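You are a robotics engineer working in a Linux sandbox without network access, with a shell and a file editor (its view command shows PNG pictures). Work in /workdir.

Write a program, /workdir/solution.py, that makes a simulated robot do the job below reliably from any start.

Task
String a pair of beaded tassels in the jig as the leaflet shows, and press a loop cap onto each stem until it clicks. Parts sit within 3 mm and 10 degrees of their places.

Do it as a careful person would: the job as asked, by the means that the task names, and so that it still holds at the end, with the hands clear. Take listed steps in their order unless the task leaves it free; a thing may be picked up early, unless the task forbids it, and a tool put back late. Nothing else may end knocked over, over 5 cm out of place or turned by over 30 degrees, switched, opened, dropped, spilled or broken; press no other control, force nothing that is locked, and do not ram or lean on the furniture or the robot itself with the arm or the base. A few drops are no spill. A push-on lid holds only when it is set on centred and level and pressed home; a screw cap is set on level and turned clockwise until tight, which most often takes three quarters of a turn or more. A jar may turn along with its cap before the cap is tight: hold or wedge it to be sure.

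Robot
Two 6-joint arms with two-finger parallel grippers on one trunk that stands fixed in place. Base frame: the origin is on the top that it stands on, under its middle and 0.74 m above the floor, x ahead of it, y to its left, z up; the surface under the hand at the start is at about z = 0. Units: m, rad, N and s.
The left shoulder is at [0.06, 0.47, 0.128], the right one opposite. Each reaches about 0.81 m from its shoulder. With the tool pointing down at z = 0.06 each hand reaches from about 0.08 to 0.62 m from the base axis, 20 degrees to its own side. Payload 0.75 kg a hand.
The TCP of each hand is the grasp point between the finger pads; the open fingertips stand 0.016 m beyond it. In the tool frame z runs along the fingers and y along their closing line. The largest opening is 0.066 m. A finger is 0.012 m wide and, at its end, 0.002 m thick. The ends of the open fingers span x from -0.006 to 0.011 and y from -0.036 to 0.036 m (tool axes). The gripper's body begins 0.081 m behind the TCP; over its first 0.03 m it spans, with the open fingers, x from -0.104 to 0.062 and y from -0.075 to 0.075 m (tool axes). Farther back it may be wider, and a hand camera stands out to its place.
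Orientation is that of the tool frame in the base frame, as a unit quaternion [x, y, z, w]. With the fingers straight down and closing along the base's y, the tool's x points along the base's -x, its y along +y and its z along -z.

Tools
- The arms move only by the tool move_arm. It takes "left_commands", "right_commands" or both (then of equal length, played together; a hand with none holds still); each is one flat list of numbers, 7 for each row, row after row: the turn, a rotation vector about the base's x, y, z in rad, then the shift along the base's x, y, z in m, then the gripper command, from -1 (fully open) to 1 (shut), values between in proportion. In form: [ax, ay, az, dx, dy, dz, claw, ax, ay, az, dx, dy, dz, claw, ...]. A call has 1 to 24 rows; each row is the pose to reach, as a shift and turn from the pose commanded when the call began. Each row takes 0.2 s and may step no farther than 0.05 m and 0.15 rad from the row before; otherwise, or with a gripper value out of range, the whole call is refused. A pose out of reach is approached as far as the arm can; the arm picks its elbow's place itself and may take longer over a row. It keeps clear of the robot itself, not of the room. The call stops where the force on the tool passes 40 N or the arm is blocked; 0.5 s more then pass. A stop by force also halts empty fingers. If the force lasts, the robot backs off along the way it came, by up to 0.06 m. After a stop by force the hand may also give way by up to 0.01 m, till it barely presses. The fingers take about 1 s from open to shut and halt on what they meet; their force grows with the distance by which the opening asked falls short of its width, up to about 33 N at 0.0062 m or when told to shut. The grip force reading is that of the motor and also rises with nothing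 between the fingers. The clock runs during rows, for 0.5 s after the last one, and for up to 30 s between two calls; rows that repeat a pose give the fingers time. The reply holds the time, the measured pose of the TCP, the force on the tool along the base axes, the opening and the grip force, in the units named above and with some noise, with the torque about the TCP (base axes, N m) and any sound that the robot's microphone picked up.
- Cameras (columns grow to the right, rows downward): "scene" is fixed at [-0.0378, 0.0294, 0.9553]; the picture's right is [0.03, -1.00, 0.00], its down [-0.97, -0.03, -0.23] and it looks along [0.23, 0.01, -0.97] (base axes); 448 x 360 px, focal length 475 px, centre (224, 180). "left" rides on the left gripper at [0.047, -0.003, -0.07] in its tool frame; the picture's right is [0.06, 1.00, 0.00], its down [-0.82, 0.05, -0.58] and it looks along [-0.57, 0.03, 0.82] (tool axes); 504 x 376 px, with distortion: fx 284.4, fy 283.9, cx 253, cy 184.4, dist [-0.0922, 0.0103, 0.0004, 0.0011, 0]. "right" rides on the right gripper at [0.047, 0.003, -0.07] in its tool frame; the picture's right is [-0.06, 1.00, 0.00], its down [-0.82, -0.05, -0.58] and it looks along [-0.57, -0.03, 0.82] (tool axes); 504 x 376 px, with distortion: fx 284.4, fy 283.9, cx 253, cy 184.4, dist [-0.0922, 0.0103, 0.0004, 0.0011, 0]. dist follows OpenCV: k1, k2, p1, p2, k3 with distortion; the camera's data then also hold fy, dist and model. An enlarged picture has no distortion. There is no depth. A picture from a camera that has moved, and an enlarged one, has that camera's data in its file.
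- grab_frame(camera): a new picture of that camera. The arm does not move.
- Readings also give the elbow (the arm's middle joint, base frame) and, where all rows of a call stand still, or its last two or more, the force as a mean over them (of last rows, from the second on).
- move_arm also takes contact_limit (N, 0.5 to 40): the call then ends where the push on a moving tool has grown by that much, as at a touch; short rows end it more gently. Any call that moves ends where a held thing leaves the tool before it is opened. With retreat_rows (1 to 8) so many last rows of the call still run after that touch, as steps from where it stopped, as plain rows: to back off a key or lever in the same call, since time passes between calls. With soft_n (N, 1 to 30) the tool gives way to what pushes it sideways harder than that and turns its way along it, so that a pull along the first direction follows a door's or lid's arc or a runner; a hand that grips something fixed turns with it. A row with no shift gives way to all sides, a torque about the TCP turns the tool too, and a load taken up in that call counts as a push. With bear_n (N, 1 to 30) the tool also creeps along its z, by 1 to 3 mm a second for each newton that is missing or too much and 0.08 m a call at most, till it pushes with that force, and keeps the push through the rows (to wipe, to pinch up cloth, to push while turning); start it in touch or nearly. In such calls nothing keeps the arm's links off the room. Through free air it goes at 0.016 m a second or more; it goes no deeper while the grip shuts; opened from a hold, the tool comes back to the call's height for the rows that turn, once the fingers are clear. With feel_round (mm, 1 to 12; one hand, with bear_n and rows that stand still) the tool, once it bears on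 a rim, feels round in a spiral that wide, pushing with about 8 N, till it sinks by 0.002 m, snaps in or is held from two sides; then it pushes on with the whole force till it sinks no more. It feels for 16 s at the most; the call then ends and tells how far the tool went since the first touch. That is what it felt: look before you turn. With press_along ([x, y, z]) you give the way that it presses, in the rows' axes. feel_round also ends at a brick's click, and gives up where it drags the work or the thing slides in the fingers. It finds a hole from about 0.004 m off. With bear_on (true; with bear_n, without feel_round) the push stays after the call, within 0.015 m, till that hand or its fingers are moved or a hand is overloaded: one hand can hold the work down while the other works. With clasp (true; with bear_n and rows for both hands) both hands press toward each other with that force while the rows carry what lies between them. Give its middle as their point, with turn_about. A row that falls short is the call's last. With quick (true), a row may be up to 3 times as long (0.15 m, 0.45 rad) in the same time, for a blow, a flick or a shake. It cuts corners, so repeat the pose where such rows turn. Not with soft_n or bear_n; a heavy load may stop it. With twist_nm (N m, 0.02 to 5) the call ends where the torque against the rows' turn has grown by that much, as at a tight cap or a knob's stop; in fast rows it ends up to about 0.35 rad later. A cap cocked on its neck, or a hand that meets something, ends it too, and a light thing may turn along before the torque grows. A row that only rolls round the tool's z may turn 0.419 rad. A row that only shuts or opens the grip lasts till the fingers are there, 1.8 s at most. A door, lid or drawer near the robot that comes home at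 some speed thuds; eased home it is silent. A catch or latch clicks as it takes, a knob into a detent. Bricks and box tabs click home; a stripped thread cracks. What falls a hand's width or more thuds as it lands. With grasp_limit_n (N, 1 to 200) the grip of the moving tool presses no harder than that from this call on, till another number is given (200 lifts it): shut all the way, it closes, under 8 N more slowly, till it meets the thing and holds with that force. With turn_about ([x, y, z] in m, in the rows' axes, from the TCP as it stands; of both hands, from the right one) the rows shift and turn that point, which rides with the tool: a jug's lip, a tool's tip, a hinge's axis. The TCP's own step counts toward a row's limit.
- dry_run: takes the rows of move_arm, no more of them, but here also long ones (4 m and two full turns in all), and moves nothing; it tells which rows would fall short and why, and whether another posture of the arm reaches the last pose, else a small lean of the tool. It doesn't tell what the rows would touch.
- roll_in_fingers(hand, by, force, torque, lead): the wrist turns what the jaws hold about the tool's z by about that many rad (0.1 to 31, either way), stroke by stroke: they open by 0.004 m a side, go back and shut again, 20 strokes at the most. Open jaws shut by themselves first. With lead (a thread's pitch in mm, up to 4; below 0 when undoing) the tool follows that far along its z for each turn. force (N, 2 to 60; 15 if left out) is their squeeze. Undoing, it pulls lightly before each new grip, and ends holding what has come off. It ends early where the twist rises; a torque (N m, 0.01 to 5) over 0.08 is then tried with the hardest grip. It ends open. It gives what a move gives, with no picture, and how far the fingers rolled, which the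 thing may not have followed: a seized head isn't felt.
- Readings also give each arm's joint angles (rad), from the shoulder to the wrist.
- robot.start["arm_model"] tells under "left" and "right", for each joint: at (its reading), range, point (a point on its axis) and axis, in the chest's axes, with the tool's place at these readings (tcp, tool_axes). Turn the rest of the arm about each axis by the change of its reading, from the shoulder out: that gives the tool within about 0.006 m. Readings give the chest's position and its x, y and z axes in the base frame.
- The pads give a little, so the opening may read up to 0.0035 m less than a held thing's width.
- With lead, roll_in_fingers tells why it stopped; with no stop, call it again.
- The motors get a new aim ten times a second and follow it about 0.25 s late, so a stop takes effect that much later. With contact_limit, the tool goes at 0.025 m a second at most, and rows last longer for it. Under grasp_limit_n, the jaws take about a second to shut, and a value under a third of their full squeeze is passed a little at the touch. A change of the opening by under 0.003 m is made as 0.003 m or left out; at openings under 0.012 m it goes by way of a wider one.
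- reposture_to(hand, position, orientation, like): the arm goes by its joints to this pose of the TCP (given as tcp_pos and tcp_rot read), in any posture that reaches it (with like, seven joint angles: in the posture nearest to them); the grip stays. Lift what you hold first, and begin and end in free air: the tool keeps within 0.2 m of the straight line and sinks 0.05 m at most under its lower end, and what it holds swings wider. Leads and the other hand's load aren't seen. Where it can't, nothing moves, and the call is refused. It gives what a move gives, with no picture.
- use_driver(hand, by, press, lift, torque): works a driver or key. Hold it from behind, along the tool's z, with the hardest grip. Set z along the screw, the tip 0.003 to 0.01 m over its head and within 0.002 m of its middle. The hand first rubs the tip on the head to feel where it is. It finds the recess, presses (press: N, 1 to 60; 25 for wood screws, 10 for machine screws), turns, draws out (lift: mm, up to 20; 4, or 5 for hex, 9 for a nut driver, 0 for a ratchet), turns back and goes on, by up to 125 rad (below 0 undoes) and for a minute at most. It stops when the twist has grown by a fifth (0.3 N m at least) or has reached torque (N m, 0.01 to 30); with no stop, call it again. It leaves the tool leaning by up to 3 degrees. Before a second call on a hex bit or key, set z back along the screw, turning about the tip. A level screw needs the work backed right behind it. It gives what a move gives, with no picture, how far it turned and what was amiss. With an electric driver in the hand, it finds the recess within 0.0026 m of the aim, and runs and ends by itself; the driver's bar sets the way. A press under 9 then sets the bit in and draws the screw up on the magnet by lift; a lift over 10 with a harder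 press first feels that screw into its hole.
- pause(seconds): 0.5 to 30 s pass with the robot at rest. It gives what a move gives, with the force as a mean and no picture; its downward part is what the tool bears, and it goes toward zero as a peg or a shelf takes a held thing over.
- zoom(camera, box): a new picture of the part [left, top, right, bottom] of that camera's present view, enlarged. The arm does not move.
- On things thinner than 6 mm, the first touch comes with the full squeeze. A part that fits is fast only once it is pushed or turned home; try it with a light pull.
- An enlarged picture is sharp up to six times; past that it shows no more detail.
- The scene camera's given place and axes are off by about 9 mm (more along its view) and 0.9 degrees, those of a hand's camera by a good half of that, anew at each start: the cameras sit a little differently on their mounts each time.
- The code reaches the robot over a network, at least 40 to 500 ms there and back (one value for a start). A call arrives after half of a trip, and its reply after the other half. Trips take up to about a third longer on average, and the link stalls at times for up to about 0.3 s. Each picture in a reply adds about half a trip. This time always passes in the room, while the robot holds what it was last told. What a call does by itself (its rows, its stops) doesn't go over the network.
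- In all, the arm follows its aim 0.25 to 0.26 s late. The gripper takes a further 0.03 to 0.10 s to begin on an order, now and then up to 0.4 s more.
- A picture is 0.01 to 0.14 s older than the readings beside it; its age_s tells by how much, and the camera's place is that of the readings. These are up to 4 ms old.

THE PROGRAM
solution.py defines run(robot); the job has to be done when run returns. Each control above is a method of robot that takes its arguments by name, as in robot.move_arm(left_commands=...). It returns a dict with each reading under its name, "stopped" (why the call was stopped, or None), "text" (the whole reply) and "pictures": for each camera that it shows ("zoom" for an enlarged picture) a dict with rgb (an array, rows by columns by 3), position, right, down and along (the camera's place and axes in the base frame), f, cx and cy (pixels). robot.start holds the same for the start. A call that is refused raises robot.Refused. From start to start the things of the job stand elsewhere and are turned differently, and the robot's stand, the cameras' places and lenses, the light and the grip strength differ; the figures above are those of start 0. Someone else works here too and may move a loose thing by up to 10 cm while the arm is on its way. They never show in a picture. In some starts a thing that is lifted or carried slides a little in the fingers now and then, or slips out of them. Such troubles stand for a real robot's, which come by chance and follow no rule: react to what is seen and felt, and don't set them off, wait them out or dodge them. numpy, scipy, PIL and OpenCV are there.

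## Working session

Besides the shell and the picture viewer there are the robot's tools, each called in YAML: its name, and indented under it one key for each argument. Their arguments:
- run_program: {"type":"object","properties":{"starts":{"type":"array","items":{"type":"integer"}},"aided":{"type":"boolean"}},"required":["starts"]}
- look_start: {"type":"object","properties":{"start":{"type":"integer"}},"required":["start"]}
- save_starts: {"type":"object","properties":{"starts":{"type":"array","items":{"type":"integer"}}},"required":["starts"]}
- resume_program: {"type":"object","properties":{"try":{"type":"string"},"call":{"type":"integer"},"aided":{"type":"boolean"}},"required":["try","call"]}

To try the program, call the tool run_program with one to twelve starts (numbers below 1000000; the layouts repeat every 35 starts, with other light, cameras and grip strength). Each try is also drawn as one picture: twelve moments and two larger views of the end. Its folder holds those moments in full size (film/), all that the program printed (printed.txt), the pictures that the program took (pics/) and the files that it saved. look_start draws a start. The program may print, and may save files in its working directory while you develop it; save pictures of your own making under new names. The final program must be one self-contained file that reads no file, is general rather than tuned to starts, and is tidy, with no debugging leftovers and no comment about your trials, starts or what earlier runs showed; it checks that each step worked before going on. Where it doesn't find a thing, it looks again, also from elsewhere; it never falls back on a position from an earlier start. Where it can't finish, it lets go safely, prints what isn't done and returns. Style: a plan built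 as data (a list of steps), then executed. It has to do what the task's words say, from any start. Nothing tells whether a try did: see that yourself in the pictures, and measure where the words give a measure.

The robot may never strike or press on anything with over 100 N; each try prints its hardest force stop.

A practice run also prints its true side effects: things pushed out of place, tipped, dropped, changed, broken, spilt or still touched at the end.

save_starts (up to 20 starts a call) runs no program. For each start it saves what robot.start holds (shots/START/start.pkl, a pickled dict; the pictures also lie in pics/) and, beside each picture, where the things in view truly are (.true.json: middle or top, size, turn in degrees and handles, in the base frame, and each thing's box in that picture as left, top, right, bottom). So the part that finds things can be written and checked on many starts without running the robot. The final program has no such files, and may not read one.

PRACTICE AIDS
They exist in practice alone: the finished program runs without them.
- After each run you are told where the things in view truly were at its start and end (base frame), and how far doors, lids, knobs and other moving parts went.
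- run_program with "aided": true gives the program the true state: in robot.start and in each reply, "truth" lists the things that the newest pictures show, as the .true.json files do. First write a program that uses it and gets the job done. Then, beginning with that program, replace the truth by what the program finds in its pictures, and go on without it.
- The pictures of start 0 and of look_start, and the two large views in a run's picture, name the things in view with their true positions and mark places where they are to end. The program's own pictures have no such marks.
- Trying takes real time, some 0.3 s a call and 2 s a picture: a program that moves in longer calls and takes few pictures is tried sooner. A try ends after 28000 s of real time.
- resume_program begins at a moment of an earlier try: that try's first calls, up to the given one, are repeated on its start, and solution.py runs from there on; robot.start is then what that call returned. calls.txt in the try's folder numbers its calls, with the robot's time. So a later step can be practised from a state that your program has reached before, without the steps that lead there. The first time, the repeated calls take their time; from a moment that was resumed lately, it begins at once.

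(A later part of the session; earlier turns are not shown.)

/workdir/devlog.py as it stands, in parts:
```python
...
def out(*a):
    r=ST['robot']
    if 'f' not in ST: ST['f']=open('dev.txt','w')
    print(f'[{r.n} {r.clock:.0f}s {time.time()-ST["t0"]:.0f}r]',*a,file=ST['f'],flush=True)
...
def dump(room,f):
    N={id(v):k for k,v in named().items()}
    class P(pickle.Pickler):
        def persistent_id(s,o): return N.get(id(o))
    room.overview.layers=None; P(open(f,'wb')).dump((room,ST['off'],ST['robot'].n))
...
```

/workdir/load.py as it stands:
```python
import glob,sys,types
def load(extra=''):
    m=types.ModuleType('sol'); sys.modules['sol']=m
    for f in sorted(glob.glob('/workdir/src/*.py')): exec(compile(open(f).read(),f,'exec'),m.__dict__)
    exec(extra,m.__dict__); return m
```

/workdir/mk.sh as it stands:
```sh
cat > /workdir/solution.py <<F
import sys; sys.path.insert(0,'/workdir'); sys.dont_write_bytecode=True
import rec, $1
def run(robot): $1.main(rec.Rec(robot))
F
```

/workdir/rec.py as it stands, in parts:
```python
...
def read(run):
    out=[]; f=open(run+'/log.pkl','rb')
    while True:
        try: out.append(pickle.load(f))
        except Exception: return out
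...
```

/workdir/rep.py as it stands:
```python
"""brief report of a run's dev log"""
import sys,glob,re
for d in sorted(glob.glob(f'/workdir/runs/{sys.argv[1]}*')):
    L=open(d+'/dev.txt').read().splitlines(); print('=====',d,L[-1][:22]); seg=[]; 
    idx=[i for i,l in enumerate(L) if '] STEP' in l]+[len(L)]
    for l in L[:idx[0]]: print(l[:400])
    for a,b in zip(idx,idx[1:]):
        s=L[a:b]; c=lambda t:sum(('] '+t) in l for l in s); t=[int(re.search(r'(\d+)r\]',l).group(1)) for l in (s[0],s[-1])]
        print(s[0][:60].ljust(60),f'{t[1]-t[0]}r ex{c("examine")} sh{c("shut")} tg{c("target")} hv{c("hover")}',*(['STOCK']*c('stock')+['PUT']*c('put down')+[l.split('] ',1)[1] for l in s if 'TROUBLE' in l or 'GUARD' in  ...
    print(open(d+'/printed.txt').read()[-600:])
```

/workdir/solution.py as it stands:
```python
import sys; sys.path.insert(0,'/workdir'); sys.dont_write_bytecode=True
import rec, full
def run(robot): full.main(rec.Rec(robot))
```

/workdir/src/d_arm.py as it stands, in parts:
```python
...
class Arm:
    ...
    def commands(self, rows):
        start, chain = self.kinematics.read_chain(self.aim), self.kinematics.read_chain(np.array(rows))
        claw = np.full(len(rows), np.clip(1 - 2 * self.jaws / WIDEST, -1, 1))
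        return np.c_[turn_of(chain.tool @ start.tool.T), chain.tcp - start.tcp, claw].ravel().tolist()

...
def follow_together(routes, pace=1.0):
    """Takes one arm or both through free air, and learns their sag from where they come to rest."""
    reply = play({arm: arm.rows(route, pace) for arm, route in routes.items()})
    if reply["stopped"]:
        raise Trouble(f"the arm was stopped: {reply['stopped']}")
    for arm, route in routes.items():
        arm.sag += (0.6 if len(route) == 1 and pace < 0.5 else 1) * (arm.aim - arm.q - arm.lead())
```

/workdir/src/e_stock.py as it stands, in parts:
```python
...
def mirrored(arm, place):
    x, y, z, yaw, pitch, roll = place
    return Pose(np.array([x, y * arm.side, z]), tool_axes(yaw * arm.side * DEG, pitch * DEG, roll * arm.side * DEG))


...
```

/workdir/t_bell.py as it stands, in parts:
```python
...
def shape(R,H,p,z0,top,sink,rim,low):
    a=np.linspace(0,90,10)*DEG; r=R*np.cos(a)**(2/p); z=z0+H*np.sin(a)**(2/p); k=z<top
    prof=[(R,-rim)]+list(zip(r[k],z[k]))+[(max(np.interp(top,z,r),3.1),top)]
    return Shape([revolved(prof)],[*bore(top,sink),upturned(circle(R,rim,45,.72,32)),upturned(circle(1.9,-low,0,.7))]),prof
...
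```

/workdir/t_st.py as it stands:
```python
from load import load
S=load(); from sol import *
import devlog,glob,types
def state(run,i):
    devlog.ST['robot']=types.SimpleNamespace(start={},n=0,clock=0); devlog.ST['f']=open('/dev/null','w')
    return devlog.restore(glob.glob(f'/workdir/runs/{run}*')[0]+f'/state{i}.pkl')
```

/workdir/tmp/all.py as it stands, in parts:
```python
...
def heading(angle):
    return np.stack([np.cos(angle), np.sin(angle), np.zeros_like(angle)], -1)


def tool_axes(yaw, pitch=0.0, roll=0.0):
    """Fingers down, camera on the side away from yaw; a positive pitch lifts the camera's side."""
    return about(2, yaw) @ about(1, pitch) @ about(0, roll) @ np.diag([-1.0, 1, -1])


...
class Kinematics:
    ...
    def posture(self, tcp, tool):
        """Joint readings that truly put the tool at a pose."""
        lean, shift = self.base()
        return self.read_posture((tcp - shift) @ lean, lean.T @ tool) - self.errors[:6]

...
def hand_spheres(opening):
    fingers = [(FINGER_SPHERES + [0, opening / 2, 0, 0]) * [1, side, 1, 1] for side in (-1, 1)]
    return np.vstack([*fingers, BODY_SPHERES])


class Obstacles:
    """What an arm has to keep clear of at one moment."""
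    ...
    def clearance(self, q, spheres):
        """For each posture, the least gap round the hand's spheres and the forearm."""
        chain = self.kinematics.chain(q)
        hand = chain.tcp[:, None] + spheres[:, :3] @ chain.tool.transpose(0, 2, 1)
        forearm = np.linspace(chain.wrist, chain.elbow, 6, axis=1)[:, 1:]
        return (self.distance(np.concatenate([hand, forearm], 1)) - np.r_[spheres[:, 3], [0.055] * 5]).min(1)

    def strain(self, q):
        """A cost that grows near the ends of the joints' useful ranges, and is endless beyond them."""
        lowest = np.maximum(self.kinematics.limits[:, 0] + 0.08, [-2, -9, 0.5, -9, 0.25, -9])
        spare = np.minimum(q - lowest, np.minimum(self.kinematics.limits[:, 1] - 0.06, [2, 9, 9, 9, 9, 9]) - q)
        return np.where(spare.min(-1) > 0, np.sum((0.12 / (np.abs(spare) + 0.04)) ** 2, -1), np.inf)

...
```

```bash
cd /workdir; python3 rep.py 019 | cut -c1-230
```

```text
===== /workdir/runs/019_start12 [537 1014s 1715r] targ
[40 55s 69r] cal [np.int64(1802), np.int64(987)]
[40 55s 159r] stock jig [303.1  16.8  40.2] yaw 38 off [4.1 3.8 0. ] tasse(360,266)1.0 silk (243,-124)1.0 silk (362,210)1.0 tasse(365,-277)1.0 drum (260,71)1.0 bell (312,281)1.0 bell (309,-278)1.0 spare(306,153)1.0 stone(249,209)1
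[40 55s 159r] STEP 0 set the tassel in place 0               73r ex1 sh1 tg3 hv1
[64 124s 232r] STEP 1 set the tassel in place 1              170r ex5 sh3 tg3 hv1 PUT PUT TROUBLE the tassel does not lie in the fingers as it should TROUBLE the tassel does not lie in the fingers as it should
[129 252s 402r] STEP 2 set the bell cap in place 1           79r ex1 sh1 tg3 hv1
[158 304s 481r] STEP 3 set the bell cap in place 0           72r ex1 sh1 tg3 hv1
[184 353s 553r] STEP 4 set the silk ball in place 0          104r ex1 sh1 tg7 hv2
[226 422s 657r] STEP 5 set the silk ball in place 1          79r ex1 sh1 tg3 hv1
[255 472s 736r] STEP 6 set the stone spacer in place 1       70r ex1 sh1 tg3 hv1
[280 516s 806r] STEP 7 set the stone spacer in place 0       75r ex1 sh1 tg3 hv1
[304 562s 881r] STEP 8 set the drum bead in place 0          100r ex3 sh1 tg3 hv1
[334 619s 981r] STEP 9 set the drum bead in place 1          95r ex3 sh1 tg3 hv1
[363 676s 1076r] STEP 10 set the stone spacer in place 1     74r ex1 sh1 tg3 hv1
[387 715s 1150r] STEP 11 set the stone spacer in place 0     85r ex1 sh1 tg3 hv1
[414 761s 1235r] STEP 12 set the pearl in place 0            77r ex1 sh1 tg3 hv1
[435 799s 1312r] STEP 13 set the pearl in place 1            97r ex3 sh1 tg3 hv1
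[462 851s 1409r] STEP 14 set the loop cap on 1               97r ex3 sh1 tg3 hv1
[486 907s 1506r] STEP 15 turn the loop and press the cap hom 59r ex0 sh1 tg3 hv1
[500 934s 1565r] STEP 16 set the loop cap on 0               104r ex3 sh1 tg3 hv1
[525 993s 1669r] STEP 17 turn the loop and press the cap hom 46r ex0 sh1 tg3 hv1
Trouble on the right stem: the tassel does not lie in the fingers as it should.
Trouble on the right stem: the tassel does not lie in the fingers as it should.
Both tassels are strung and both caps have clicked.

===== /workdir/runs/019_start17 [632 1199s 2025r] targ
[40 60s 73r] cal [np.int64(1679), np.int64(1346)]
[40 60s 149r] stock jig [205.6 -18.9  40.1] yaw 33 off [-0.4  2.1  0. ] tasse(307,265)1.0 silk (308,209)1.0 silk (219,-231)1.0 tasse(310,-279)1.0 drum (258,101)1.0 bell (251,265)1.0 bell (254,-279)1.0 spare(252,152)1.0 stone(213,2
[40 60s 149r] STEP 0 set the tassel in place 0               80r ex1 sh1 tg3 hv1
[67 135s 229r] STEP 1 set the tassel in place 1              104r ex1 sh1 tg5 hv2
[107 206s 333r] STEP 2 set the bell cap in place 1           79r ex1 sh1 tg3 hv1
[133 260s 412r] STEP 3 set the bell cap in place 0           104r ex1 sh1 tg5 hv2
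[172 329s 516r] STEP 4 set the silk ball in place 0          68r ex1 sh1 tg3 hv1
[195 374s 584r] STEP 5 set the silk ball in place 1          75r ex1 sh1 tg3 hv1
[223 427s 659r] STEP 6 set the stone spacer in place 1       69r ex1 sh1 tg3 hv1
[247 469s 728r] STEP 7 set the stone spacer in place 0       77r ex1 sh1 tg3 hv1
[272 515s 805r] STEP 8 set the drum bead in place 0          82r ex1 sh1 tg3 hv1
[302 568s 887r] STEP 9 set the drum bead in place 1          113r ex3 sh1 tg3 hv1
[335 636s 1000r] STEP 10 set the stone spacer in place 1     98r ex1 sh1 tg4 hv1
[360 682s 1098r] STEP 11 set the stone spacer in place 0     134r ex1 sh1 tg6 hv2
[402 754s 1232r] STEP 12 set the pearl in place 0            84r ex1 sh1 tg3 hv1
[429 801s 1316r] STEP 13 set the pearl in place 1            136r ex1 sh1 tg5 hv2
[470 872s 1452r] STEP 14 set the loop cap on 1               323r ex6 sh2 tg12 hv1 STOCK PUT TROUBLE the stem or its socket is not to be seen
[578 1093s 1775r] STEP 15 turn the loop and press the cap ho 76r ex0 sh1 tg3 hv1
[591 1117s 1851r] STEP 16 set the loop cap on 0              109r ex3 sh1 tg3 hv1
[619 1176s 1960r] STEP 17 turn the loop and press the cap ho 65r ex0 sh1 tg3 hv1
Trouble on the right stem: the stem or its socket is not to be seen.
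Both tassels are strung and both caps have clicked.

===== /workdir/runs/019_start21 [474 707s 1336r] targe
[40 39s 54r] cal [np.int64(1565), np.int64(1163)]
[40 39s 147r] stock jig [187.6  34.7  40.2] yaw 34 off [ 1.6 -0.3  0. ] silk (227,-179)1.0 tasse(310,311)1.0 silk (311,256)1.0 tasse(311,-233)1.0 bell (254,311)1.0 bell (255,-258)1.0 spare(255,199)1.0 stone(199,-121)1.0 stone(322,
[40 39s 147r] STEP 0 set the tassel in place 0               66r ex1 sh1 tg3 hv1
[62 99s 213r] STEP 1 set the tassel in place 1               52r ex1 sh1 tg3 hv1
[86 135s 265r] STEP 2 set the bell cap in place 1            58r ex1 sh1 tg3 hv1
[110 171s 323r] STEP 3 set the bell cap in place 0           65r ex1 sh1 tg3 hv1
[135 210s 388r] STEP 4 set the silk ball in place 0          54r ex1 sh1 tg3 hv1
[157 241s 442r] STEP 5 set the silk ball in place 1          70r ex1 sh1 tg4 hv1
[185 283s 512r] STEP 6 set the stone spacer in place 1       54r ex1 sh1 tg3 hv1
[208 314s 566r] STEP 7 set the stone spacer in place 0       71r ex3 sh1 tg3 hv1
[235 359s 637r] STEP 8 set the drum bead in place 0          60r ex1 sh1 tg3 hv1
[261 392s 697r] STEP 9 set the drum bead in place 1          64r ex1 sh1 tg3 hv1
[287 429s 761r] STEP 10 set the stone spacer in place 1      76r ex4 sh1 tg3 hv1
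[317 476s 837r] STEP 11 set the stone spacer in place 0      74r ex2 sh1 tg3 hv1
[345 515s 911r] STEP 12 set the pearl in place 0             49r ex1 sh1 tg3 hv1
[369 544s 960r] STEP 13 set the pearl in place 1             58r ex1 sh1 tg3 hv1
[396 578s 1018r] STEP 14 set the loop cap on 1               103r ex3 sh1 tg3 hv1
[421 624s 1121r] STEP 15 turn the loop and press the cap hom 68r ex0 sh1 tg3 hv1
[435 643s 1190r] STEP 16 set the loop cap on 0               92r ex3 sh1 tg3 hv1
[461 687s 1282r] STEP 17 turn the loop and press the cap hom 54r ex0 sh1 tg3 hv1
Both tassels are strung and both caps have clicked.

===== /workdir/runs/019_start6 [454 663s 1202r] GUARD
[40 39s 53r] cal [np.int64(1530), np.int64(945)]
[40 39s 139r] stock jig [264.3  24.   40. ] yaw 17 off [-1.7 -1.   0. ] silk (308,255)1.0 silk (196,-177)1.0 tasse(308,310)1.0 tasse(308,-233)1.0 bell (252,310)1.0 bell (174,-247)1.0 spare(252,198)1.0 stone(331,216)1.0 loop (252,-
[40 39s 139r] STEP 0 set the tassel in place 0               66r ex1 sh1 tg3 hv1
[64 100s 205r] STEP 1 set the tassel in place 1              135r ex2 sh2 tg9 hv2 PUT TROUBLE the tassel does not lie in the fingers as it should
[134 188s 340r] STEP 2 set the bell cap in place 1           58r ex1 sh1 tg3 hv1
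[160 224s 398r] STEP 3 set the bell cap in place 0           60r ex1 sh1 tg3 hv1
[184 262s 458r] STEP 4 set the silk ball in place 0          61r ex1 sh1 tg3 hv1
[212 300s 519r] STEP 5 set the silk ball in place 1          64r ex2 sh1 tg3 hv1
[242 343s 583r] STEP 6 set the stone spacer in place 1       71r ex3 sh1 tg3 hv1
[270 390s 654r] STEP 7 set the stone spacer in place 0       60r ex1 sh1 tg3 hv1
[297 428s 714r] STEP 8 set the drum bead in place 0          488r ex9 sh2 tg0 hv0 STOCK STOCK PUT TROUBLE the arm was stopped: stopped in row 11 (left hand): the force on the tool passed its limit at 40 N (the readings are from af
m was stopped: stopped in row 11 (left hand): the force on the tool passed its limit at 40 N (the readings are from after the stop); the commanded pose is now the measured one.
Trouble on the left stem: the arm was stopped: stopped in row 3 (right hand): the force on the tool passed its limit at 50 N (the readings are from after the stop); the commanded pose is now the measured one.
Trouble on the left stem: the arm was stopped: stopped in row 8 (left hand): the force on the tool passed its limit at 40 N (the readings are from after the stop); the commanded pose is now the measured one.
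GUARD
```

```bash
cd /workdir; awk '/STEP 8/{p=1} p' runs/019_start6/dev.txt | cut -c1-200 | head -50;  awk '/STEP 1 /{p=1} /STEP 2 /{p=0} p' runs/019_start6/dev.txt | cut -c1-200 | head -50
```

```text
[297 428s 714r] STEP 8 set the drum bead in place 0
[297 428s 715r] pick drum bead [190.7 353.4   9.5] known False left direct True cost 3.4
[299 431s 720r] examine drum bead #80 0.73 at [190.2 354.2   7.7] moved [-0.5  0.9 -1.7]  tilt 90 [('drum', 0, -1, 2, 90)] {'drum ': 73} 1  green
[299 431s 720r] pick drum bead [190.2 354.2   7.9] known False left direct True cost 4.5
[301 435s 726r] examine drum bead #81 0.56 at [190.3 354.1   8.2] moved [ 0.2 -0.1  0.3]  tilt 92 [('drum', 0, -1, 2, 90)] {'drum ': 114} 2  green
[301 435s 726r] pick drum bead [190.3 354.1   8.2] known True left direct True cost 6.8
[303 442s 733r] examine drum bead #82 0.62 at [190.5 354.    8. ] moved [ 0.2 -0.  -0.3]  tilt 89 [('drum', 0, -1, 2, 90)] {'drum ': 41} 3  green
[303 442s 734r] pick drum bead [190.5 354.    8. ] known True left direct True cost 4.5
[308 446s 740r] grasp miss [ 0.4  0.9 26.3] cost 4.5 jaws 32 tilt 21 pitch 70 spot [ 4.   0.  12.5]
[309 448s 741r] shut opening 0.0 force 19.7 
[311 450s 743r] pick drum bead [190.5 354.    8. ] known False left direct True cost 4.3
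[314 456s 751r] examine drum bead #83 0.64 at [191.  354.4   7.7] moved [ 0.5  0.4 -0.3]  tilt 90 [('drum', -1, -1, 2, 90)] {'drum ': 55} 1  green
[314 456s 751r] pick drum bead [190.8 354.2   8.1] known False left direct True cost 5.5
[316 460s 758r] examine drum bead #84 0.68 at [190.3 353.7   8.1] moved [-0.5 -0.5  0. ]  tilt 89 [('drum', 0, -1, 2, 90)] {'drum ': 117} 2  green
[316 460s 758r] pick drum bead [190.3 353.7   8.1] known True left direct True cost 5.1
[318 464s 761r] examine drum bead #85 0.71 at [190.1 353.8   8.2] moved [-0.2  0.1  0.1]  tilt 89 [('drum', 0, -1, 2, 90)] {'drum ': 62} 3  green
[318 464s 761r] pick drum bead [190.1 353.8   8.2] known True left direct True cost 4.7
[323 470s 767r] grasp miss [-1.2  2.1 -0.8] cost 4.7 jaws 32 tilt 11 pitch 80 spot [ 4.   0.  10.5]
[324 471s 768r] shut opening 18.9 force 25.5 
[326 473s 771r] held drum bead #86 0.74 at [4.6 0.  8.9] moved [-1.2  1.3 -0.5] turned 0 pitch 79 roll 0 
[327 476s 775r] TROUBLE the arm was stopped: stopped in row 11 (left hand): the force on the tool passed its limit at 40 N (the readings are from after the stop); the commanded pose is now the measure
[338 503s 812r] put down drum bead [303.5 141.9  11.3]
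[338 503s 812r] pick drum bead [303.5 141.9  11.3] known False left direct True cost 1.0
[340 506s 817r] examine drum bead #87 0.12 at [307.5 148.2  10.4] moved [ 4.   6.2 -1. ]  tilt 103 [('drum', 9, -3, 0, 90)] {'drum ': -6} 1  plain
[381 544s 906r] stock jig [264.4  23.7  40.2] yaw 17 off [-1.6 -1.3  0. ] spare(252,198)1.0 drum (311,-176)1.0 pearl(140,-116)0.9 pearl(246,263)0.9 loop (254,-176)0.9 loop (212,231)0.9 spare(257,-122)
[381 544s 907r] pick drum bead [316.1 144.5   7.5] known False left direct True cost 26.6
[384 577s 939r] examine drum bead #88 0.00 at [305.1 133.5  11. ] moved [-11.  -11.    3.5]  tilt 0 [] {'drum ': -11} 1  plain
[433 606s 1069r] stock jig [264.4  23.7  40.2] yaw 17 off [-1.6 -1.3  0. ] loop (214,232)1.0 spare(252,199)1.0 drum (315,146)1.0 stone(333,-84)0.9 pearl(328,150)0.8 loop (255,-175)0.8 pearl(244,263)0.
[433 606s 1069r] pick drum bead [315.1 145.7   4.6] known False left direct True cost 7.8
[438 640s 1101r] examine drum bead #89 0.04 at [302.5 159.6  10.8] moved [-12.6  14.    6.2]  tilt 1 [] {'drum ': -13} 1  plain
[440 643s 1110r] TROUBLE the arm was stopped: stopped in row 3 (right hand): the force on the tool passed its limit at 50 N (the readings are from after the stop); the commanded pose is now the measur
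[454 663s 1202r] TROUBLE the arm was stopped: stopped in row 8 (left hand): the force on the tool passed its limit at 40 N (the readings are from after the stop); the commanded pose is now the measure
[454 663s 1202r] GUARD
[64 100s 205r] STEP 1 set the tassel in place 1
[64 100s 206r] pick tassel [ 308.  -233.4   37.2] known False right direct True cost 0.3
[67 108s 215r] examine tassel #9 0.51 at [ 307.4 -233.3   38.2] moved [-0.7  0.1  1. ]  tilt 1 [('pink', 0, 1, 52, 0)] {'tasse': 31, 'silk ': 22} 1  pink
[67 108s 216r] pick tassel [ 307.4 -233.3   38.2] known True right direct True cost 0.3
[70 116s 224r] grasp miss [ 0.7  1.1 -0.5] cost 0.3 jaws 21 tilt 5 pitch 5 spot [-3.6  0.  94.7]
[71 117s 225r] shut opening 1.0 force 24.7 
[73 119s 228r] held tassel #10 0.24 at [-4.1  0.2 94.5] moved [-0.6 -1.4  0.2] turned 2 pitch 6 roll 1 
[73 119s 228r] TROUBLE the tassel does not lie in the fingers as it should
[81 130s 244r] put down tassel [ 379.3 -219.3   34.8]
[81 130s 245r] pick tassel [ 379.3 -219.3   34.8] known False right direct True cost 0.2
[83 132s 248r] examine tassel #11 0.52 at [ 379.2 -216.6   30.1] moved [-0.1  2.7 -4.7]  tilt 1 [('pink', 0, 1, 52, 0)] {'tasse': 41} 1  pink
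[83 132s 249r] pick tassel [ 379.2 -216.6   30.1] known True right direct True cost 0.3
[86 138s 254r] grasp miss [-0.8  0.5 -0.6] cost 0.3 jaws 21 tilt 5 pitch 5 spot [-3.6  0.  94.7]
[87 139s 255r] shut opening 1.0 force 25.0 
[89 141s 259r] held tassel #12 0.40 at [-2.7  0.  93.4] moved [-0.2 -0.7 -0.9] turned 1 pitch 6 roll 0 
[91 144s 263r] target socket #13 0.31 at [216.    8.   39.9] moved [-0.6 -1.1 -0.1]  tilt 1  pink
[93 145s 266r] target socket #14 0.47 at [216.2   7.5  40. ] moved [-0.4 -1.6 -0. ]  tilt 0  plain
[95 148s 269r] target socket #15 0.18 at [213.1   7.2  40. ] moved [-3.5 -1.9  0. ]  tilt 0  plain
[97 149s 272r] target socket #16 0.66 at [215.7   7.7  39.9] moved [-0.9 -1.4 -0.1]  tilt 1  plain
[99 151s 275r] target socket #17 0.62 at [216.3   8.   40. ] moved [-0.4 -1.1 -0. ]  tilt 0  plain
[99 151s 275r] crossing [216.2   7.7  40.8] [0.3]
[101 154s 279r] held tassel #18 0.37 at [-0.8  0.1 92.6] moved [ 1.8  0.1 -0.8] turned 2 pitch 3 roll -0 
[105 158s 285r] hover miss [-0.4 -0.3 -1.1] F [5.4, 15.9, 1.1] op 1.0  
[106 160s 287r] down miss [ 1.1 -0.1  1.4] F [5.5, 19.4, 2.8] op 1.0  
[107 160s 289r] held tassel #19 0.40 at [-1.4 -0.  92.7] moved [-0.5 -0.1  0.1] turned 1 pitch 4 roll -0 
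[108 162s 291r] down miss [ 0.8 -0.8  0.9] F [0.1, 0.0, 1.0] op 1.0  
[109 163s 293r] down miss [ 0.7 -0.9  2.1] F [-0.1, -1.9, 3.2] op 1.4  
[110 163s 294r] held tassel #20 0.39 at [-3.1 -0.4 92.7] moved [-1.7 -0.4 -0. ] turned 3 pitch 8 roll 0 
[112 165s 298r] held tassel #21 0.41 at [-1.4 -0.4 92.3] moved [ 1.7  0.1 -0.5] turned 2 pitch 6 roll 0 
[114 167s 302r] target socket #22 0.36 at [215.8   8.   39.9] moved [-0.4  0.3 -0.1]  tilt 1  pink
[116 168s 305r] target socket #23 0.57 at [216.3   7.5  40.1] moved [ 0.  -0.1  0.1]  tilt 0  plain
[118 170s 308r] target socket #24 0.58 at [215.7   7.6  39.9] moved [-0.5 -0.  -0.1]  tilt 1  plain
[118 170s 308r] crossing [216.1   7.5  40.8] [0.2]
[120 172s 313r] held tassel #25 0.40 at [-1.5 -0.4 92.6] moved [-0.1 -0.   0.3] turned 0 pitch 6 roll 0 
[126 179s 323r] hover miss [-0.4  0.4 -0.5] F [-3.3, -9.8, -3.3] op 1.4  
[127 181s 326r] down miss [-0.3  0.3 -1.6] F [5.5, 21.4, 2.9] op 1.4  
[128 181s 327r] held tassel #26 0.41 at [-1.6 -0.5 92.6] moved [-0.1 -0.1  0. ] turned 0 pitch 6 roll 0 
[129 183s 330r] down miss [-0.  -0.3 -1.7] F [6.1, 19.9, 2.1] op 1.4  
[130 184s 332r] down miss [0.6 0.8 0.7] F [3.4, 11.6, 11.5] op 1.4  
[131 184s 335r] held tassel #27 0.38 at [-1.4  0.  92.6] moved [0.2 0.5 0. ] turned 1 pitch 5 roll -0 
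[134 188s 340r] target rod #28 0.65 at [216.3   6.9 178. ] moved [ 0.1 -0.6 -0. ]  tilt 0  brass
[134 188s 340r] done [('pink', 0, 0, 96, 0)]
```

```bash
cd /workdir; cat > calls.py <<'E'
import rec,sys,glob,numpy as np
L=rec.read(glob.glob('runs/'+sys.argv[1]+'*')[0])
for i in range(int(sys.argv[2]),int(sys.argv[3])+1):
    n,k,r=L[i]
    if n!='move_arm': print(i,n); continue
    for h in('left','right'):
        if h+'_commands' in k: print(i,h,len(k[h+'_commands'])//7,r.get('clock'),r.get(h+'_tcp_pos'),'q',r.get(h+'_joint angles'),'F',r.get(h+'_contact_force'),r.get(h+'_opening'),r.get('stopped') or '',r.get('heard',''),r.get('refused',''),'|',r.get('text','').split('\n')[0][:200])
E
python3 calls.py 019_start6 302 340 | cut -c1-330;  python3 calls.py 019_start6 380 384 | cut -c1-330; python3 calls.py 019_start6 433 454 | cut -c1-330
```

```text
302 left 19 441.8 [0.1952, 0.3564, 0.054] q [0.353, -0.531, 0.0, 2.717, 0.4, 0.881, -1.484] F [6.4, -3.2, 0.3] 0.0318    | clock: 441.8
303 zoom
304 left 4 443.1 [0.1928, 0.3569, 0.0481] q [0.349, -0.513, 0.0, 2.733, 0.414, 0.86, -1.496] F [0.2, 0.9, 4.9] 0.0318    | clock: 443.1
305 left 3 443.9 [0.1928, 0.3568, 0.0479] q [0.351, -0.511, 0.0, 2.733, 0.414, 0.86, -1.496] F [0.1, 0.8, 4.4] 0.0318    | clock: 443.9
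306 left 7 444.8 [0.1928, 0.3568, 0.0477] q [0.351, -0.511, 0.0, 2.733, 0.414, 0.859, -1.496] F [0.0, 0.9, 5.4] 0.0318    | clock: 444.8
307 left 7 445.6 [0.1929, 0.3568, 0.0476] q [0.351, -0.511, 0.0, 2.733, 0.412, 0.857, -1.496] F [0.3, 0.9, 5.6] 0.0318    | clock: 445.6
308 left 7 446.3 [0.1928, 0.3568, 0.0474] q [0.351, -0.511, 0.0, 2.735, 0.412, 0.857, -1.496] F [0.4, 0.7, 5.0] 0.0318    | clock: 446.3
309 left 1 447.5 [0.1925, 0.3569, 0.0469] q [0.351, -0.508, 0.0, 2.735, 0.414, 0.857, -1.497] F [0.0, 2.1, 3.0] 0.0    | clock: 447.5
310 left 1 448.6 [0.1923, 0.3567, 0.0469] q [0.351, -0.508, 0.0, 2.735, 0.415, 0.857, -1.501] F [2.6, -1.8, 1.9] 0.0311    | clock: 448.6
311 left 4 450.0 [0.2131, 0.3322, 0.0731] q [0.354, -0.49, 0.0, 2.646, 0.511, 0.892, -1.546] F [-3.8, 0.8, -2.8] 0.0311    | clock: 450.0
312 left 24 455.6 [0.1496, 0.3494, 0.0471] q [1.117, -0.098, 0.0, 2.452, -0.145, 1.29, 2.464] F [-2.0, 5.0, -1.5] 0.0311    | clock: 455.6
313 left 1 456.4 [0.1497, 0.3493, 0.0472] q [1.117, -0.098, 0.0, 2.452, -0.145, 1.29, 2.466] F [-0.1, 4.6, -1.7] 0.0311    | clock: 456.4
314 zoom
315 left 7 459.7 [0.2043, 0.3463, 0.067] q [0.836, -0.431, 0.0, 2.566, -0.145, 0.981, 2.585] F [4.5, -5.0, 1.6] 0.0311    | clock: 459.7
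316 zoom
317 left 4 463.5 [0.1859, 0.3545, 0.054] q [0.853, -0.363, 0.0, 2.567, -0.108, 1.045, 2.44] F [0.8, 1.2, 2.4] 0.0311    | clock: 463.5
318 zoom
319 left 4 465.2 [0.1793, 0.3612, 0.0423] q [0.88, -0.339, 0.0, 2.602, -0.133, 1.019, 2.489] F [2.3, -1.1, 5.4] 0.0311    | clock: 465.2
320 left 3 466.3 [0.1912, 0.3556, 0.0354] q [0.873, -0.279, 0.0, 2.585, -0.166, 0.97, 2.505] F [-5.4, 4.3, 0.9] 0.0311    | clock: 466.3
321 left 5 467.9 [0.1877, 0.3572, 0.0278] q [0.878, -0.272, 0.0, 2.611, -0.166, 0.93, 2.534] F [1.1, -1.8, 5.8] 0.0311    | clock: 467.9
322 left 4 469.3 [0.1914, 0.3547, 0.0199] q [0.878, -0.23, 0.0, 2.611, -0.18, 0.887, 2.545] F [-2.6, 2.6, 2.5] 0.0311    | clock: 469.3
323 left 2 470.2 [0.1915, 0.355, 0.0195] q [0.876, -0.227, 0.0, 2.611, -0.18, 0.887, 2.543] F [-3.8, 4.4, -0.1] 0.0311    | clock: 470.2
324 left 1 471.2 [0.1916, 0.3549, 0.0196] q [0.876, -0.227, 0.0, 2.609, -0.18, 0.888, 2.539] F [-3.6, 4.8, 0.5] 0.0189    | clock: 471.2
325 left 4 472.6 [0.2056, 0.346, 0.0406] q [0.862, -0.251, 0.0, 2.534, -0.182, 0.972, 2.505] F [0.2, -0.5, -8.7] 0.0189    | clock: 472.6
326 zoom
327 left 11 475.8 [0.3863, 0.1216, 0.065] q [0.632, 0.295, 0.0, 1.888, 0.803, 0.665, 1.876] F [6.7, -5.0, -4.4] 0.0189 stopped in row 11 (left hand): the force on the tool passed its limit at 40 N (the readings are from after the stop); the commanded pose is now the measured one   | clock: 475.8
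328 left 1 476.6 [0.386, 0.1218, 0.0649] q [0.632, 0.295, 0.0, 1.888, 0.801, 0.665, 1.876] F [7.4, -4.6, -3.8] 0.0189    | clock: 476.6
329 left 11 479.4 [0.4279, 0.069, 0.1857] q [0.625, 0.293, 0.0, 1.545, 0.819, 0.85, 1.998] F [-10.8, 6.1, -2.4] 0.0189    | clock: 479.4
330 left 24 485.8 [0.2033, 0.1952, 0.1148] q [1.278, 0.278, 0.0, 1.73, -0.297, 1.721, 0.021] F [3.6, -10.0, 0.4] 0.0189    | clock: 485.8
331 left 16 489.7 [0.231, 0.0912, 0.0919] q [1.44, 0.141, 0.0, 2.047, -0.913, 0.86, -1.37] F [-0.4, -7.4, -2.4] 0.0189    | clock: 489.7
332 left 17 493.7 [0.2611, 0.1558, 0.061] q [1.4, 0.286, 0.0, 2.021, -0.901, 1.176, -0.984] F [-1.3, 9.5, 1.3] 0.0189    | clock: 493.7
333 left 7 495.7 [0.2818, 0.1396, 0.0361] q [1.318, 0.33, 0.0, 2.002, -0.899, 1.007, -0.888] F [-2.3, 6.6, 3.5] 0.0189    | clock: 495.7
334 left 6 497.4 [0.2883, 0.1325, 0.0227] q [1.286, 0.349, 0.0, 2.004, -0.901, 0.92, -0.944] F [-1.6, 0.5, 3.6] 0.0189    | clock: 497.4
335 left 5 499.0 [0.2897, 0.1358, 0.0175] q [1.285, 0.372, 0.0, 1.995, -0.901, 0.939, -1.0] F [-3.2, 7.9, 3.1] 0.0189    | clock: 499.0
336 left 4 500.3 [0.2926, 0.1326, 0.0178] q [1.285, 0.389, 0.0, 1.97, -0.901, 0.96, -0.998] F [-2.4, 9.4, 2.1] 0.0189    | clock: 500.3
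337 left 1 501.3 [0.293, 0.1329, 0.0184] q [1.285, 0.389, 0.0, 1.967, -0.901, 0.965, -0.997] F [-2.0, 9.2, 1.5] 0.0308    | clock: 501.3
338 left 4 502.7 [0.3105, 0.123, 0.0432] q [1.26, 0.372, 0.0, 1.902, -0.906, 1.009, -1.087] F [-0.1, 1.1, -7.7] 0.0308    | clock: 502.7
339 left 9 505.5 [0.3345, 0.1267, 0.0621] q [0.949, 0.264, 0.0, 1.813, -0.152, 0.86, -1.449] F [6.7, -11.0, -1.8] 0.0308    | clock: 505.5
340 zoom
380 left 19 541.3 [0.1495, 0.3419, 0.2716] q [1.517, -0.883, 0.0, 2.168, -0.426, 1.635, 1.47] F [0.6, -3.3, 4.9] 0.0658    | clock: 541.3
380 right 19 541.3 [0.2078, -0.2669, 0.274] q [1.276, 0.016, 0.0, 1.628, -0.532, 2.192, -0.84] F [-0.7, -0.1, -4.0] 0.0658    | clock: 541.3
381 left 18 543.7 [0.0979, 0.024, 0.1803] q [1.735, 0.312, 0.0, 1.421, -0.586, 1.492, 1.48] F [3.1, 12.1, -3.6] 0.0658    | clock: 543.7
381 right 18 543.7 [0.3813, -0.5649, 0.3649] q [-0.127, 0.127, 0.0, 0.97, -0.335, 2.192, -1.726] F [-10.8, 1.7, -10.1] 0.0658    | clock: 543.7
382 right 13 572.2 [0.2701, -0.5416, 0.1979] q [-0.538, -0.012, 0.0, 1.866, 0.255, 1.988, -3.056] F [0.8, -0.4, 4.2] 0.0658    | clock: 572.2
383 left 22 576.7 [0.3342, 0.0195, 0.1254] q [0.853, 1.089, 0.0, 0.22, 0.552, 2.122, -0.648] F [-3.5, 1.4, 3.9] 0.0287    | clock: 576.7
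384 zoom
433 left 6 606.0 [-0.0312, 0.1245, 0.1454] q [2.011, 0.183, 0.0, 1.672, -0.33, 1.553, 1.36] F [-1.9, -4.8, -1.3] 0.0661    | clock: 606.0
433 right 6 606.0 [0.1739, -0.636, 0.0585] q [-0.044, 0.503, 0.0, 2.496, -0.937, 1.621, -2.908] F [4.8, -1.2, -6.3] 0.0658    | clock: 606.0
434 right 24 636.7 [0.1733, -0.6358, 0.0591] q [-0.042, 0.499, 0.0, 2.501, -0.939, 1.62, -2.906] F [0.3, -0.6, -1.8] 0.0658    | clock: 636.7
435 right 3 637.5 [0.1733, -0.6358, 0.0591] q [-0.042, 0.499, 0.0, 2.501, -0.939, 1.62, -2.906] F [0.8, 0.2, -2.3] 0.0658    | clock: 637.5
436 left 24 639.1 [0.0097, 0.0999, 0.1544] q [1.93, 0.276, 0.0, 1.552, -0.431, 1.67, 1.309] F [3.6, 11.6, -3.1] 0.0311    | clock: 639.1
437 left 6 639.9 [0.0098, 0.0996, 0.1551] q [1.937, 0.29, 0.0, 1.539, -0.449, 1.695, 1.319] F [3.7, 11.0, -3.3] 0.0311    | clock: 639.9
438 zoom
439 left 20 641.8 [0.0097, 0.0992, 0.1553] q [1.937, 0.291, 0.0, 1.536, -0.45, 1.695, 1.319] F [4.6, 10.0, -2.6] 0.0311    | clock: 641.8
440 right 20 642.9 [0.1759, -0.6319, 0.0604] q [0.005, 0.552, 0.0, 2.513, -0.956, 1.651, -2.73] F [1.3, 0.0, 1.4] 0.0658 stopped in row 3 (right hand): the force on the tool passed its limit at 50 N (the readings are from after the stop); the commanded pose is now the measured one   | clock: 642.9
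441 left 1 644.1 [0.0096, 0.0991, 0.1553] q [1.937, 0.291, 0.0, 1.536, -0.449, 1.695, 1.319] F [-0.8, -0.9, 0.1] 0.0661    | clock: 644.1
442 left 1 644.9 [0.0096, 0.0991, 0.1553] q [1.937, 0.291, 0.0, 1.536, -0.449, 1.695, 1.319] F [0.0, -0.7, -0.5] 0.0661    | clock: 644.9
443 left 4 646.2 [-0.0003, 0.1205, 0.1195] q [1.988, 0.232, 0.0, 1.738, -0.447, 1.513, 1.415] F [-6.0, -12.9, -0.3] 0.0661    | clock: 646.2
444 right 1 647.0 [0.1758, -0.6319, 0.0603] q [0.005, 0.552, 0.0, 2.513, -0.955, 1.651, -2.73] F [-1.3, -0.6, 2.0] 0.0658    | clock: 647.0
445 right 1 647.8 [0.1758, -0.6319, 0.0603] q [0.005, 0.552, 0.0, 2.513, -0.955, 1.651, -2.73] F [-0.2, -0.8, 2.8] 0.0658    | clock: 647.8
446 right 24 653.1 [0.2827, -0.6936, 0.0769] q [-0.291, 0.583, 0.0, 2.784, -2.25, 1.834, -2.239] F [4.7, -0.5, 4.6] 0.0658    | clock: 653.1
447 right 24 653.9 [0.2833, -0.6932, 0.0765] q [-0.291, 0.585, 0.0, 2.784, -2.255, 1.834, -2.239] F [4.5, 0.8, 4.4] 0.0658    | clock: 653.9
448 right 24 654.6 [0.2832, -0.6932, 0.0764] q [-0.291, 0.585, 0.0, 2.784, -2.255, 1.834, -2.239] F [5.0, 0.7, 4.4] 0.0658    | clock: 654.6
449 right 20 655.4 [0.2831, -0.6932, 0.0764] q [-0.291, 0.585, 0.0, 2.786, -2.255, 1.834, -2.239] F [3.8, 1.0, 3.9] 0.0658    | clock: 655.4
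450 left 22 658.2 [-0.298, 0.0999, 0.0805] q [2.135, 1.192, 0.0, 0.25, 0.682, 2.164, 2.433] F [2.9, 6.5, 1.4] 0.0661    | clock: 658.2
451 right 21 659.1 [0.2828, -0.6931, 0.0763] q [-0.291, 0.585, 0.0, 2.786, -2.255, 1.836, -2.239] F [3.4, 0.5, 3.8] 0.0658    | clock: 659.1
452 left 24 659.9 [-0.2978, 0.0974, 0.0801] q [2.131, 1.201, 0.0, 0.23, 0.688, 2.162, 2.435] F [1.1, 4.3, 1.8] 0.0661    | clock: 659.9
452 right 24 659.9 [0.2828, -0.6931, 0.0764] q [-0.291, 0.586, 0.0, 2.786, -2.255, 1.836, -2.239] F [2.4, 0.4, 4.0] 0.0658    | clock: 659.9
453 left 9 660.7 [-0.2978, 0.0973, 0.0801] q [2.131, 1.201, 0.0, 0.23, 0.688, 2.162, 2.436] F [1.9, 4.8, 3.1] 0.0661    | clock: 660.7
453 right 9 660.7 [0.2827, -0.6931, 0.0764] q [-0.291, 0.586, 0.0, 2.786, -2.255, 1.836, -2.239] F [3.0, -0.1, 3.3] 0.0658    | clock: 660.7
454 left 24 663.2 [-0.1051, 0.2085, 0.0321] q [1.812, 0.204, 0.0, 2.136, 0.579, 1.115, 1.986] F [7.3, 4.2, 5.8] 0.0655 stopped in row 8 (left hand): the force on the tool passed its limit at 40 N (the readings are from after the stop); the commanded pose is now the measured one   | clock: 663.2
454 right 24 663.2 [0.307, -0.6936, 0.0844] q [-0.454, 0.188, 0.0, 2.85, -2.644, 1.335, -1.803] F [-3.5, 0.3, 5.8] 0.0658 stopped in row 8 (left hand): the force on the tool passed its limit at 40 N (the readings are from after the stop); the commanded pose is now the measured one   | clock: 663.2
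```

View /workdir/runs/019_start6/film.png

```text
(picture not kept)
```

```bash
cd /workdir; python3 - <<'E'
import rec,collections,re,glob
L=rec.read('runs/019_start6')
for i in (302,304,306,381,436):
    print(i,[l for l in L[i][2]['text'].split('\n') if not re.match(r'(left|right)_(tcp|con|wri|ope|fin|joi|elb|mean)|chest|clock',l)],[k for k in L[i][2] if not re.match(r'(left|right)_|chest',k)])
print(L[0][2]['arm_model']['left']['range'])
for run in sorted(glob.glob('runs/01[5-9]*')):
    C=collections.Counter()
    for i,(n,k,r) in enumerate(rec.read(run)):
        if n=='move_arm':
            for l in r.get('text','').split('\n'):
                if not re.match(r'(left|right)_(tcp|con|wri|ope|fin|joi|elb|mean)|chest|clock|\w+ joints allow',l): C[re.sub(r'[-\d.]+','#',l)[:200]]+=1
    print(run,dict(C))
E
```

```text
302 ["left joints allow a turn about the tool's z of: [1.571, -4.538]"] ['stopped', 'text', 'clock', "left joints allow a turn about the tool's z of", 'truth', 'pictures']
304 ["left hand out of reach, approached as far as the arm can: row 2 (row 2: the arm would meet the robot's body; short by 0.009 m and 0.017 rad)", "left joints allow a turn about the tool's z of: [1.571, -4.538]"] ['stopped', 'text', 'clock', 'left hand out of reach, approached as far as the arm can', "left joints allow a turn about the tool's z of", 'truth', 'pictures']
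306 ["left hand out of reach, approached as far as the arm can: row 2 (row 2: the arm would meet the robot's body; short by 0.006 m and 0.0 rad)", "left joints allow a turn about the tool's z of: [0.0, -1.745]"] ['stopped', 'text', 'clock', 'left hand out of reach, approached as far as the arm can', "left joints allow a turn about the tool's z of", 'truth', 'pictures']
381 ['right hand out of reach, approached as far as the arm can: row 9 (row 9: joint 5 at its end (1 is at the shoulder); short by 0.01 m and 0.017 rad)', "left joints allow a turn about the tool's z of: [1.92, -1.571]", "right joints allow a turn about the tool's z of: [4.712, -1.222]", 'stops so far: 1, the hardest at 40 N'] ['stopped', 'text', 'clock', 'right hand out of reach, approached as far as the arm can', "left joints allow a turn about the tool's z of", "right joints allow a turn about the tool's z of", 'stops so far', 'truth', 'pictures']
436 ["left hand out of reach, approached as far as the arm can: row 2 (row 2: the arm would meet the robot's body; short by 0.035 m and 0.105 rad)", "left joints allow a turn about the tool's z of: [0.349, 0.0]", 'stops so far: 1, the hardest at 40 N'] ['stopped', 'text', 'clock', 'left hand out of reach, approached as far as the arm can', "left joints allow a turn about the tool's z of", 'stops so far', 'truth', 'pictures']
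[[-3.05433, 3.05433], [-1.81514, 1.22173], [0.0, 0.0], [0.03491, 3.10669], [-3.05433, 3.05433], [-1.8326, 2.19911], [-3.05433, 3.05433]]
runs/015_start1 {'right hand out of reach, approached as far as the arm can: row # (row #: the arm is stretched; short by # m and # rad)': 1}
runs/016_start0 {}
runs/017_start0 {'heard: snap': 2}
runs/018_start1 {'heard: snap': 1, 'stops so far: #, the hardest at # N': 243, 'stopped in row # (right hand): the force on the tool passed its limit at # N (the readings are from after the stop); the commanded pose is now the measured one': 17}
runs/018_start3 {'heard: snap': 2, 'stops so far: #, the hardest at # N': 274, 'stopped in row # (left hand): the force on the tool passed its limit at # N (the readings are from after the stop); the commanded pose is now the measured one': 19}
runs/019_start12 {'heard: snap': 2}
runs/019_start17 {'heard: snap': 2}
runs/019_start21 {'heard: snap': 2}
runs/019_start6 {"left hand out of reach, approached as far as the arm can: row # (row #: the arm would meet the robot's body; short by # m and # rad)": 15, 'stops so far: #, the hardest at # N': 77, 'stopped in row # (left hand): the force on the tool passed its limit at # N (the readings are from after the stop); the commanded pose is now the measured one': 2, 'left hand out of reach, approached as far as the arm can: row # (row #: joint # at its end (# is at the shoulder); short by # m and # rad)': 8, 'right hand out of reach, approached as far as the arm can: row # (row #: joint # at its end (# is at the shoulder); short by # m and # rad)': 16, 'left hand out of reach, approached as far as the arm can: row # (row #: the arm is stretched; short by # m and # rad)': 1, "right hand out of reach, approached as far as the arm can: row # (row #: the arm would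 meet the robot's body; short by # m and # rad)": 14, 'stopped in row # (right hand): the force on the tool passed its limit at # N (the readings are from after the stop); the commanded pose is now the measured one': 1, 'left hand out of reach, approached as far as the arm can: row # (row #: joint #, # at its end (# is at the shoulder); short by # m and # rad)': 2}
```

```bash
cd /workdir; cat > exp7.py <<'E'
from load import load
S=load(); import sol; from sol import *
import pickle,types
def main(robot):
    arms=[Arm(robot,h) for h in HANDS]
    follow_together({a:[a.kinematics.posture(*mirrored(a,READY))] for a in arms}); follow_together({a:[a.kinematics.posture(*mirrored(a,PARKED))] for a in arms})
    rng=np.random.default_rng(0); out=[]
    room=types.SimpleNamespace(boxes=lambda:[],overview=types.SimpleNamespace(at=lambda im,p:np.ones(p.shape[:-1])),clutter=None)
    arm=arms[0]; K=arm.kinematics; ob=Obstacles(room,arm,ROBOT_COLUMNS); arm.jaws=.03
    follow_together({arm:[K.posture(np.array([.28,.25,.12]),tool_axes(0.))]})
    while len(out)<500:
        if len(out)%3: a=rng.uniform(-1.5,-.2); p=np.r_[.06,.47,0]+heading(a)*rng.uniform(.11,.22)
        else: a=rng.uniform(-.6,1.3); p=np.r_[.01,0,0]+heading(a)*rng.uniform(.08,.19)
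        p[2]=rng.uniform(.015,.07) if len(out)%6 else rng.uniform(.1,.2)
        ax=tool_axes(rng.uniform(-np.pi,np.pi),rng.uniform(-.7,.7),rng.uniform(-.3,.3))
        q=K.posture(p,ax); q0=K.posture(np.array([.28,.25,.12]),ax)
        if not np.isfinite(ob.strain(np.array([q,q0]))).all() or abs(q-q0).max()>2 or ob.clearance(q[None],hand_spheres(.03))[0]<-.01: continue
        rows=np.vstack([np.linspace(arm.aim,q0,9)[1:],np.linspace(q0,q,17)[1:]])
        try: r=robot.dry_run(left_commands=arm.commands(rows))
        except robot.Refused as e: r={'text':'refused '+str(e)}
        out.append((rows,r['text']))
        if len(out)<6: print(r['text'])
    pickle.dump(out,open('dry.pkl','wb'))
E
sh mk.sh exp7; python3 - <<'E'
from t_st import *
np.set_printoptions(precision=0)
for run in ('019_start12','019_start17','019_start21','018_start1'):
    S=np.array([[a.sag for a in state(run,i).arms] for i in range(16)]).reshape(-1,6)*1e3
    print(run,S.min(0),np.median(S,0),S.max(0))
E
```

```text
019_start12 [-23. -41. -13. -28. -62. -30.] [ -0.  -3.  12.  -4. -18.  -1.] [26.  6. 56. 23. 17. 30.]
019_start17 [-21. -42. -21. -53. -52. -15.] [  0.  -5.  16.  -3. -21.  -3.] [27. 13. 47. 25. 20. 52.]
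019_start21 [-18. -35. -16. -26. -64. -17.] [ -0.  -4.  12.   2. -15.   0.] [14. 15. 51. 18. 24. 32.]
018_start1 [-25. -31. -22. -21. -53. -25.] [  2.  -4.  16.  -0. -17.   1.] [21. 10. 33. 21. 14. 24.]
```

run_program:
  starts: [6]
  aided: true

```text
start 6: the program ran to its end; ended at 39 s after 503 calls; force stops 0; side effects: none; picture: runs/020_start6/film.png
truly, at the start (base frame, m): tassel jig middle [0.266, 0.025, 0.021], turned -163.0 degrees; pink tassel middle [0.309, 0.311, 0.09], turned 90.0 degrees; brass bell cap middle [0.253, 0.311, 0.016], turned 90.0 degrees; pink silk ball middle [0.309, 0.255, 0.02], turned 90.0 degrees; stone spacer middle [0.123, 0.278, 0.005], turned 158.0 degrees; green drum bead middle [0.192, 0.354, 0.01], turned 178.0 degrees; stone spacer middle [0.333, 0.217, 0.013], turned -16.0 degrees; pearl bead middle [0.248, 0.264, 0.015], turned -150.0 degrees; pink tassel middle [0.309, -0.231, 0.09], turned 90.0 degrees; brass bell cap middle [0.175, -0.244, 0.016], turned -164.0 degrees; pink silk ball middle [0.197, -0.175, 0.02], turned 90.0 degrees; stone spacer middle [0.209, -0.083, 0.009], turned 4.0 degrees; green drum bead middle [0.309, -0.175, 0.019], turned 90.0 degrees; stone spacer middle [0.334, -0.087, 0.009], turned -99.0 degrees; pearl bead middle [0.142, -0.114, 0.007], turned 6.0 degrees; brass loop cap middle [0.21, 0.235, 0.015], turned 103.0 degrees
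truly, at the end (base frame, m): tassel jig middle [0.266, 0.025, 0.021], turned -163.0 degrees; pink tassel middle [0.275, 0.241, 0.031], turned 158.0 degrees; brass bell cap middle [0.253, 0.311, 0.016], turned 90.0 degrees; pink silk ball middle [0.309, 0.255, 0.02], turned 90.0 degrees; stone spacer middle [0.123, 0.278, 0.005], turned 158.0 degrees; green drum bead middle [0.192, 0.354, 0.01], turned 178.0 degrees; stone spacer middle [0.333, 0.217, 0.013], turned -16.0 degrees; pearl bead middle [0.248, 0.264, 0.015], turned -150.0 degrees; pink tassel middle [0.309, -0.231, 0.09], turned 90.0 degrees; brass bell cap middle [0.175, -0.244, 0.016], turned -164.0 degrees; pink silk ball middle [0.197, -0.175, 0.02], turned 90.0 degrees; stone spacer middle [0.209, -0.083, 0.009], turned 4.0 degrees; green drum bead middle [0.309, -0.175, 0.019], turned 90.0 degrees; stone spacer middle [0.334, -0.087, 0.009], turned -99.0 degrees; pearl bead middle [0.142, -0.114, 0.007], turned 6.0 degrees; brass loop cap middle [0.211, 0.236, 0.014], turned 38.0 degrees
every row is in reach
every row is in reach
every row is in reach
every row is in reach
every row is in reach
```

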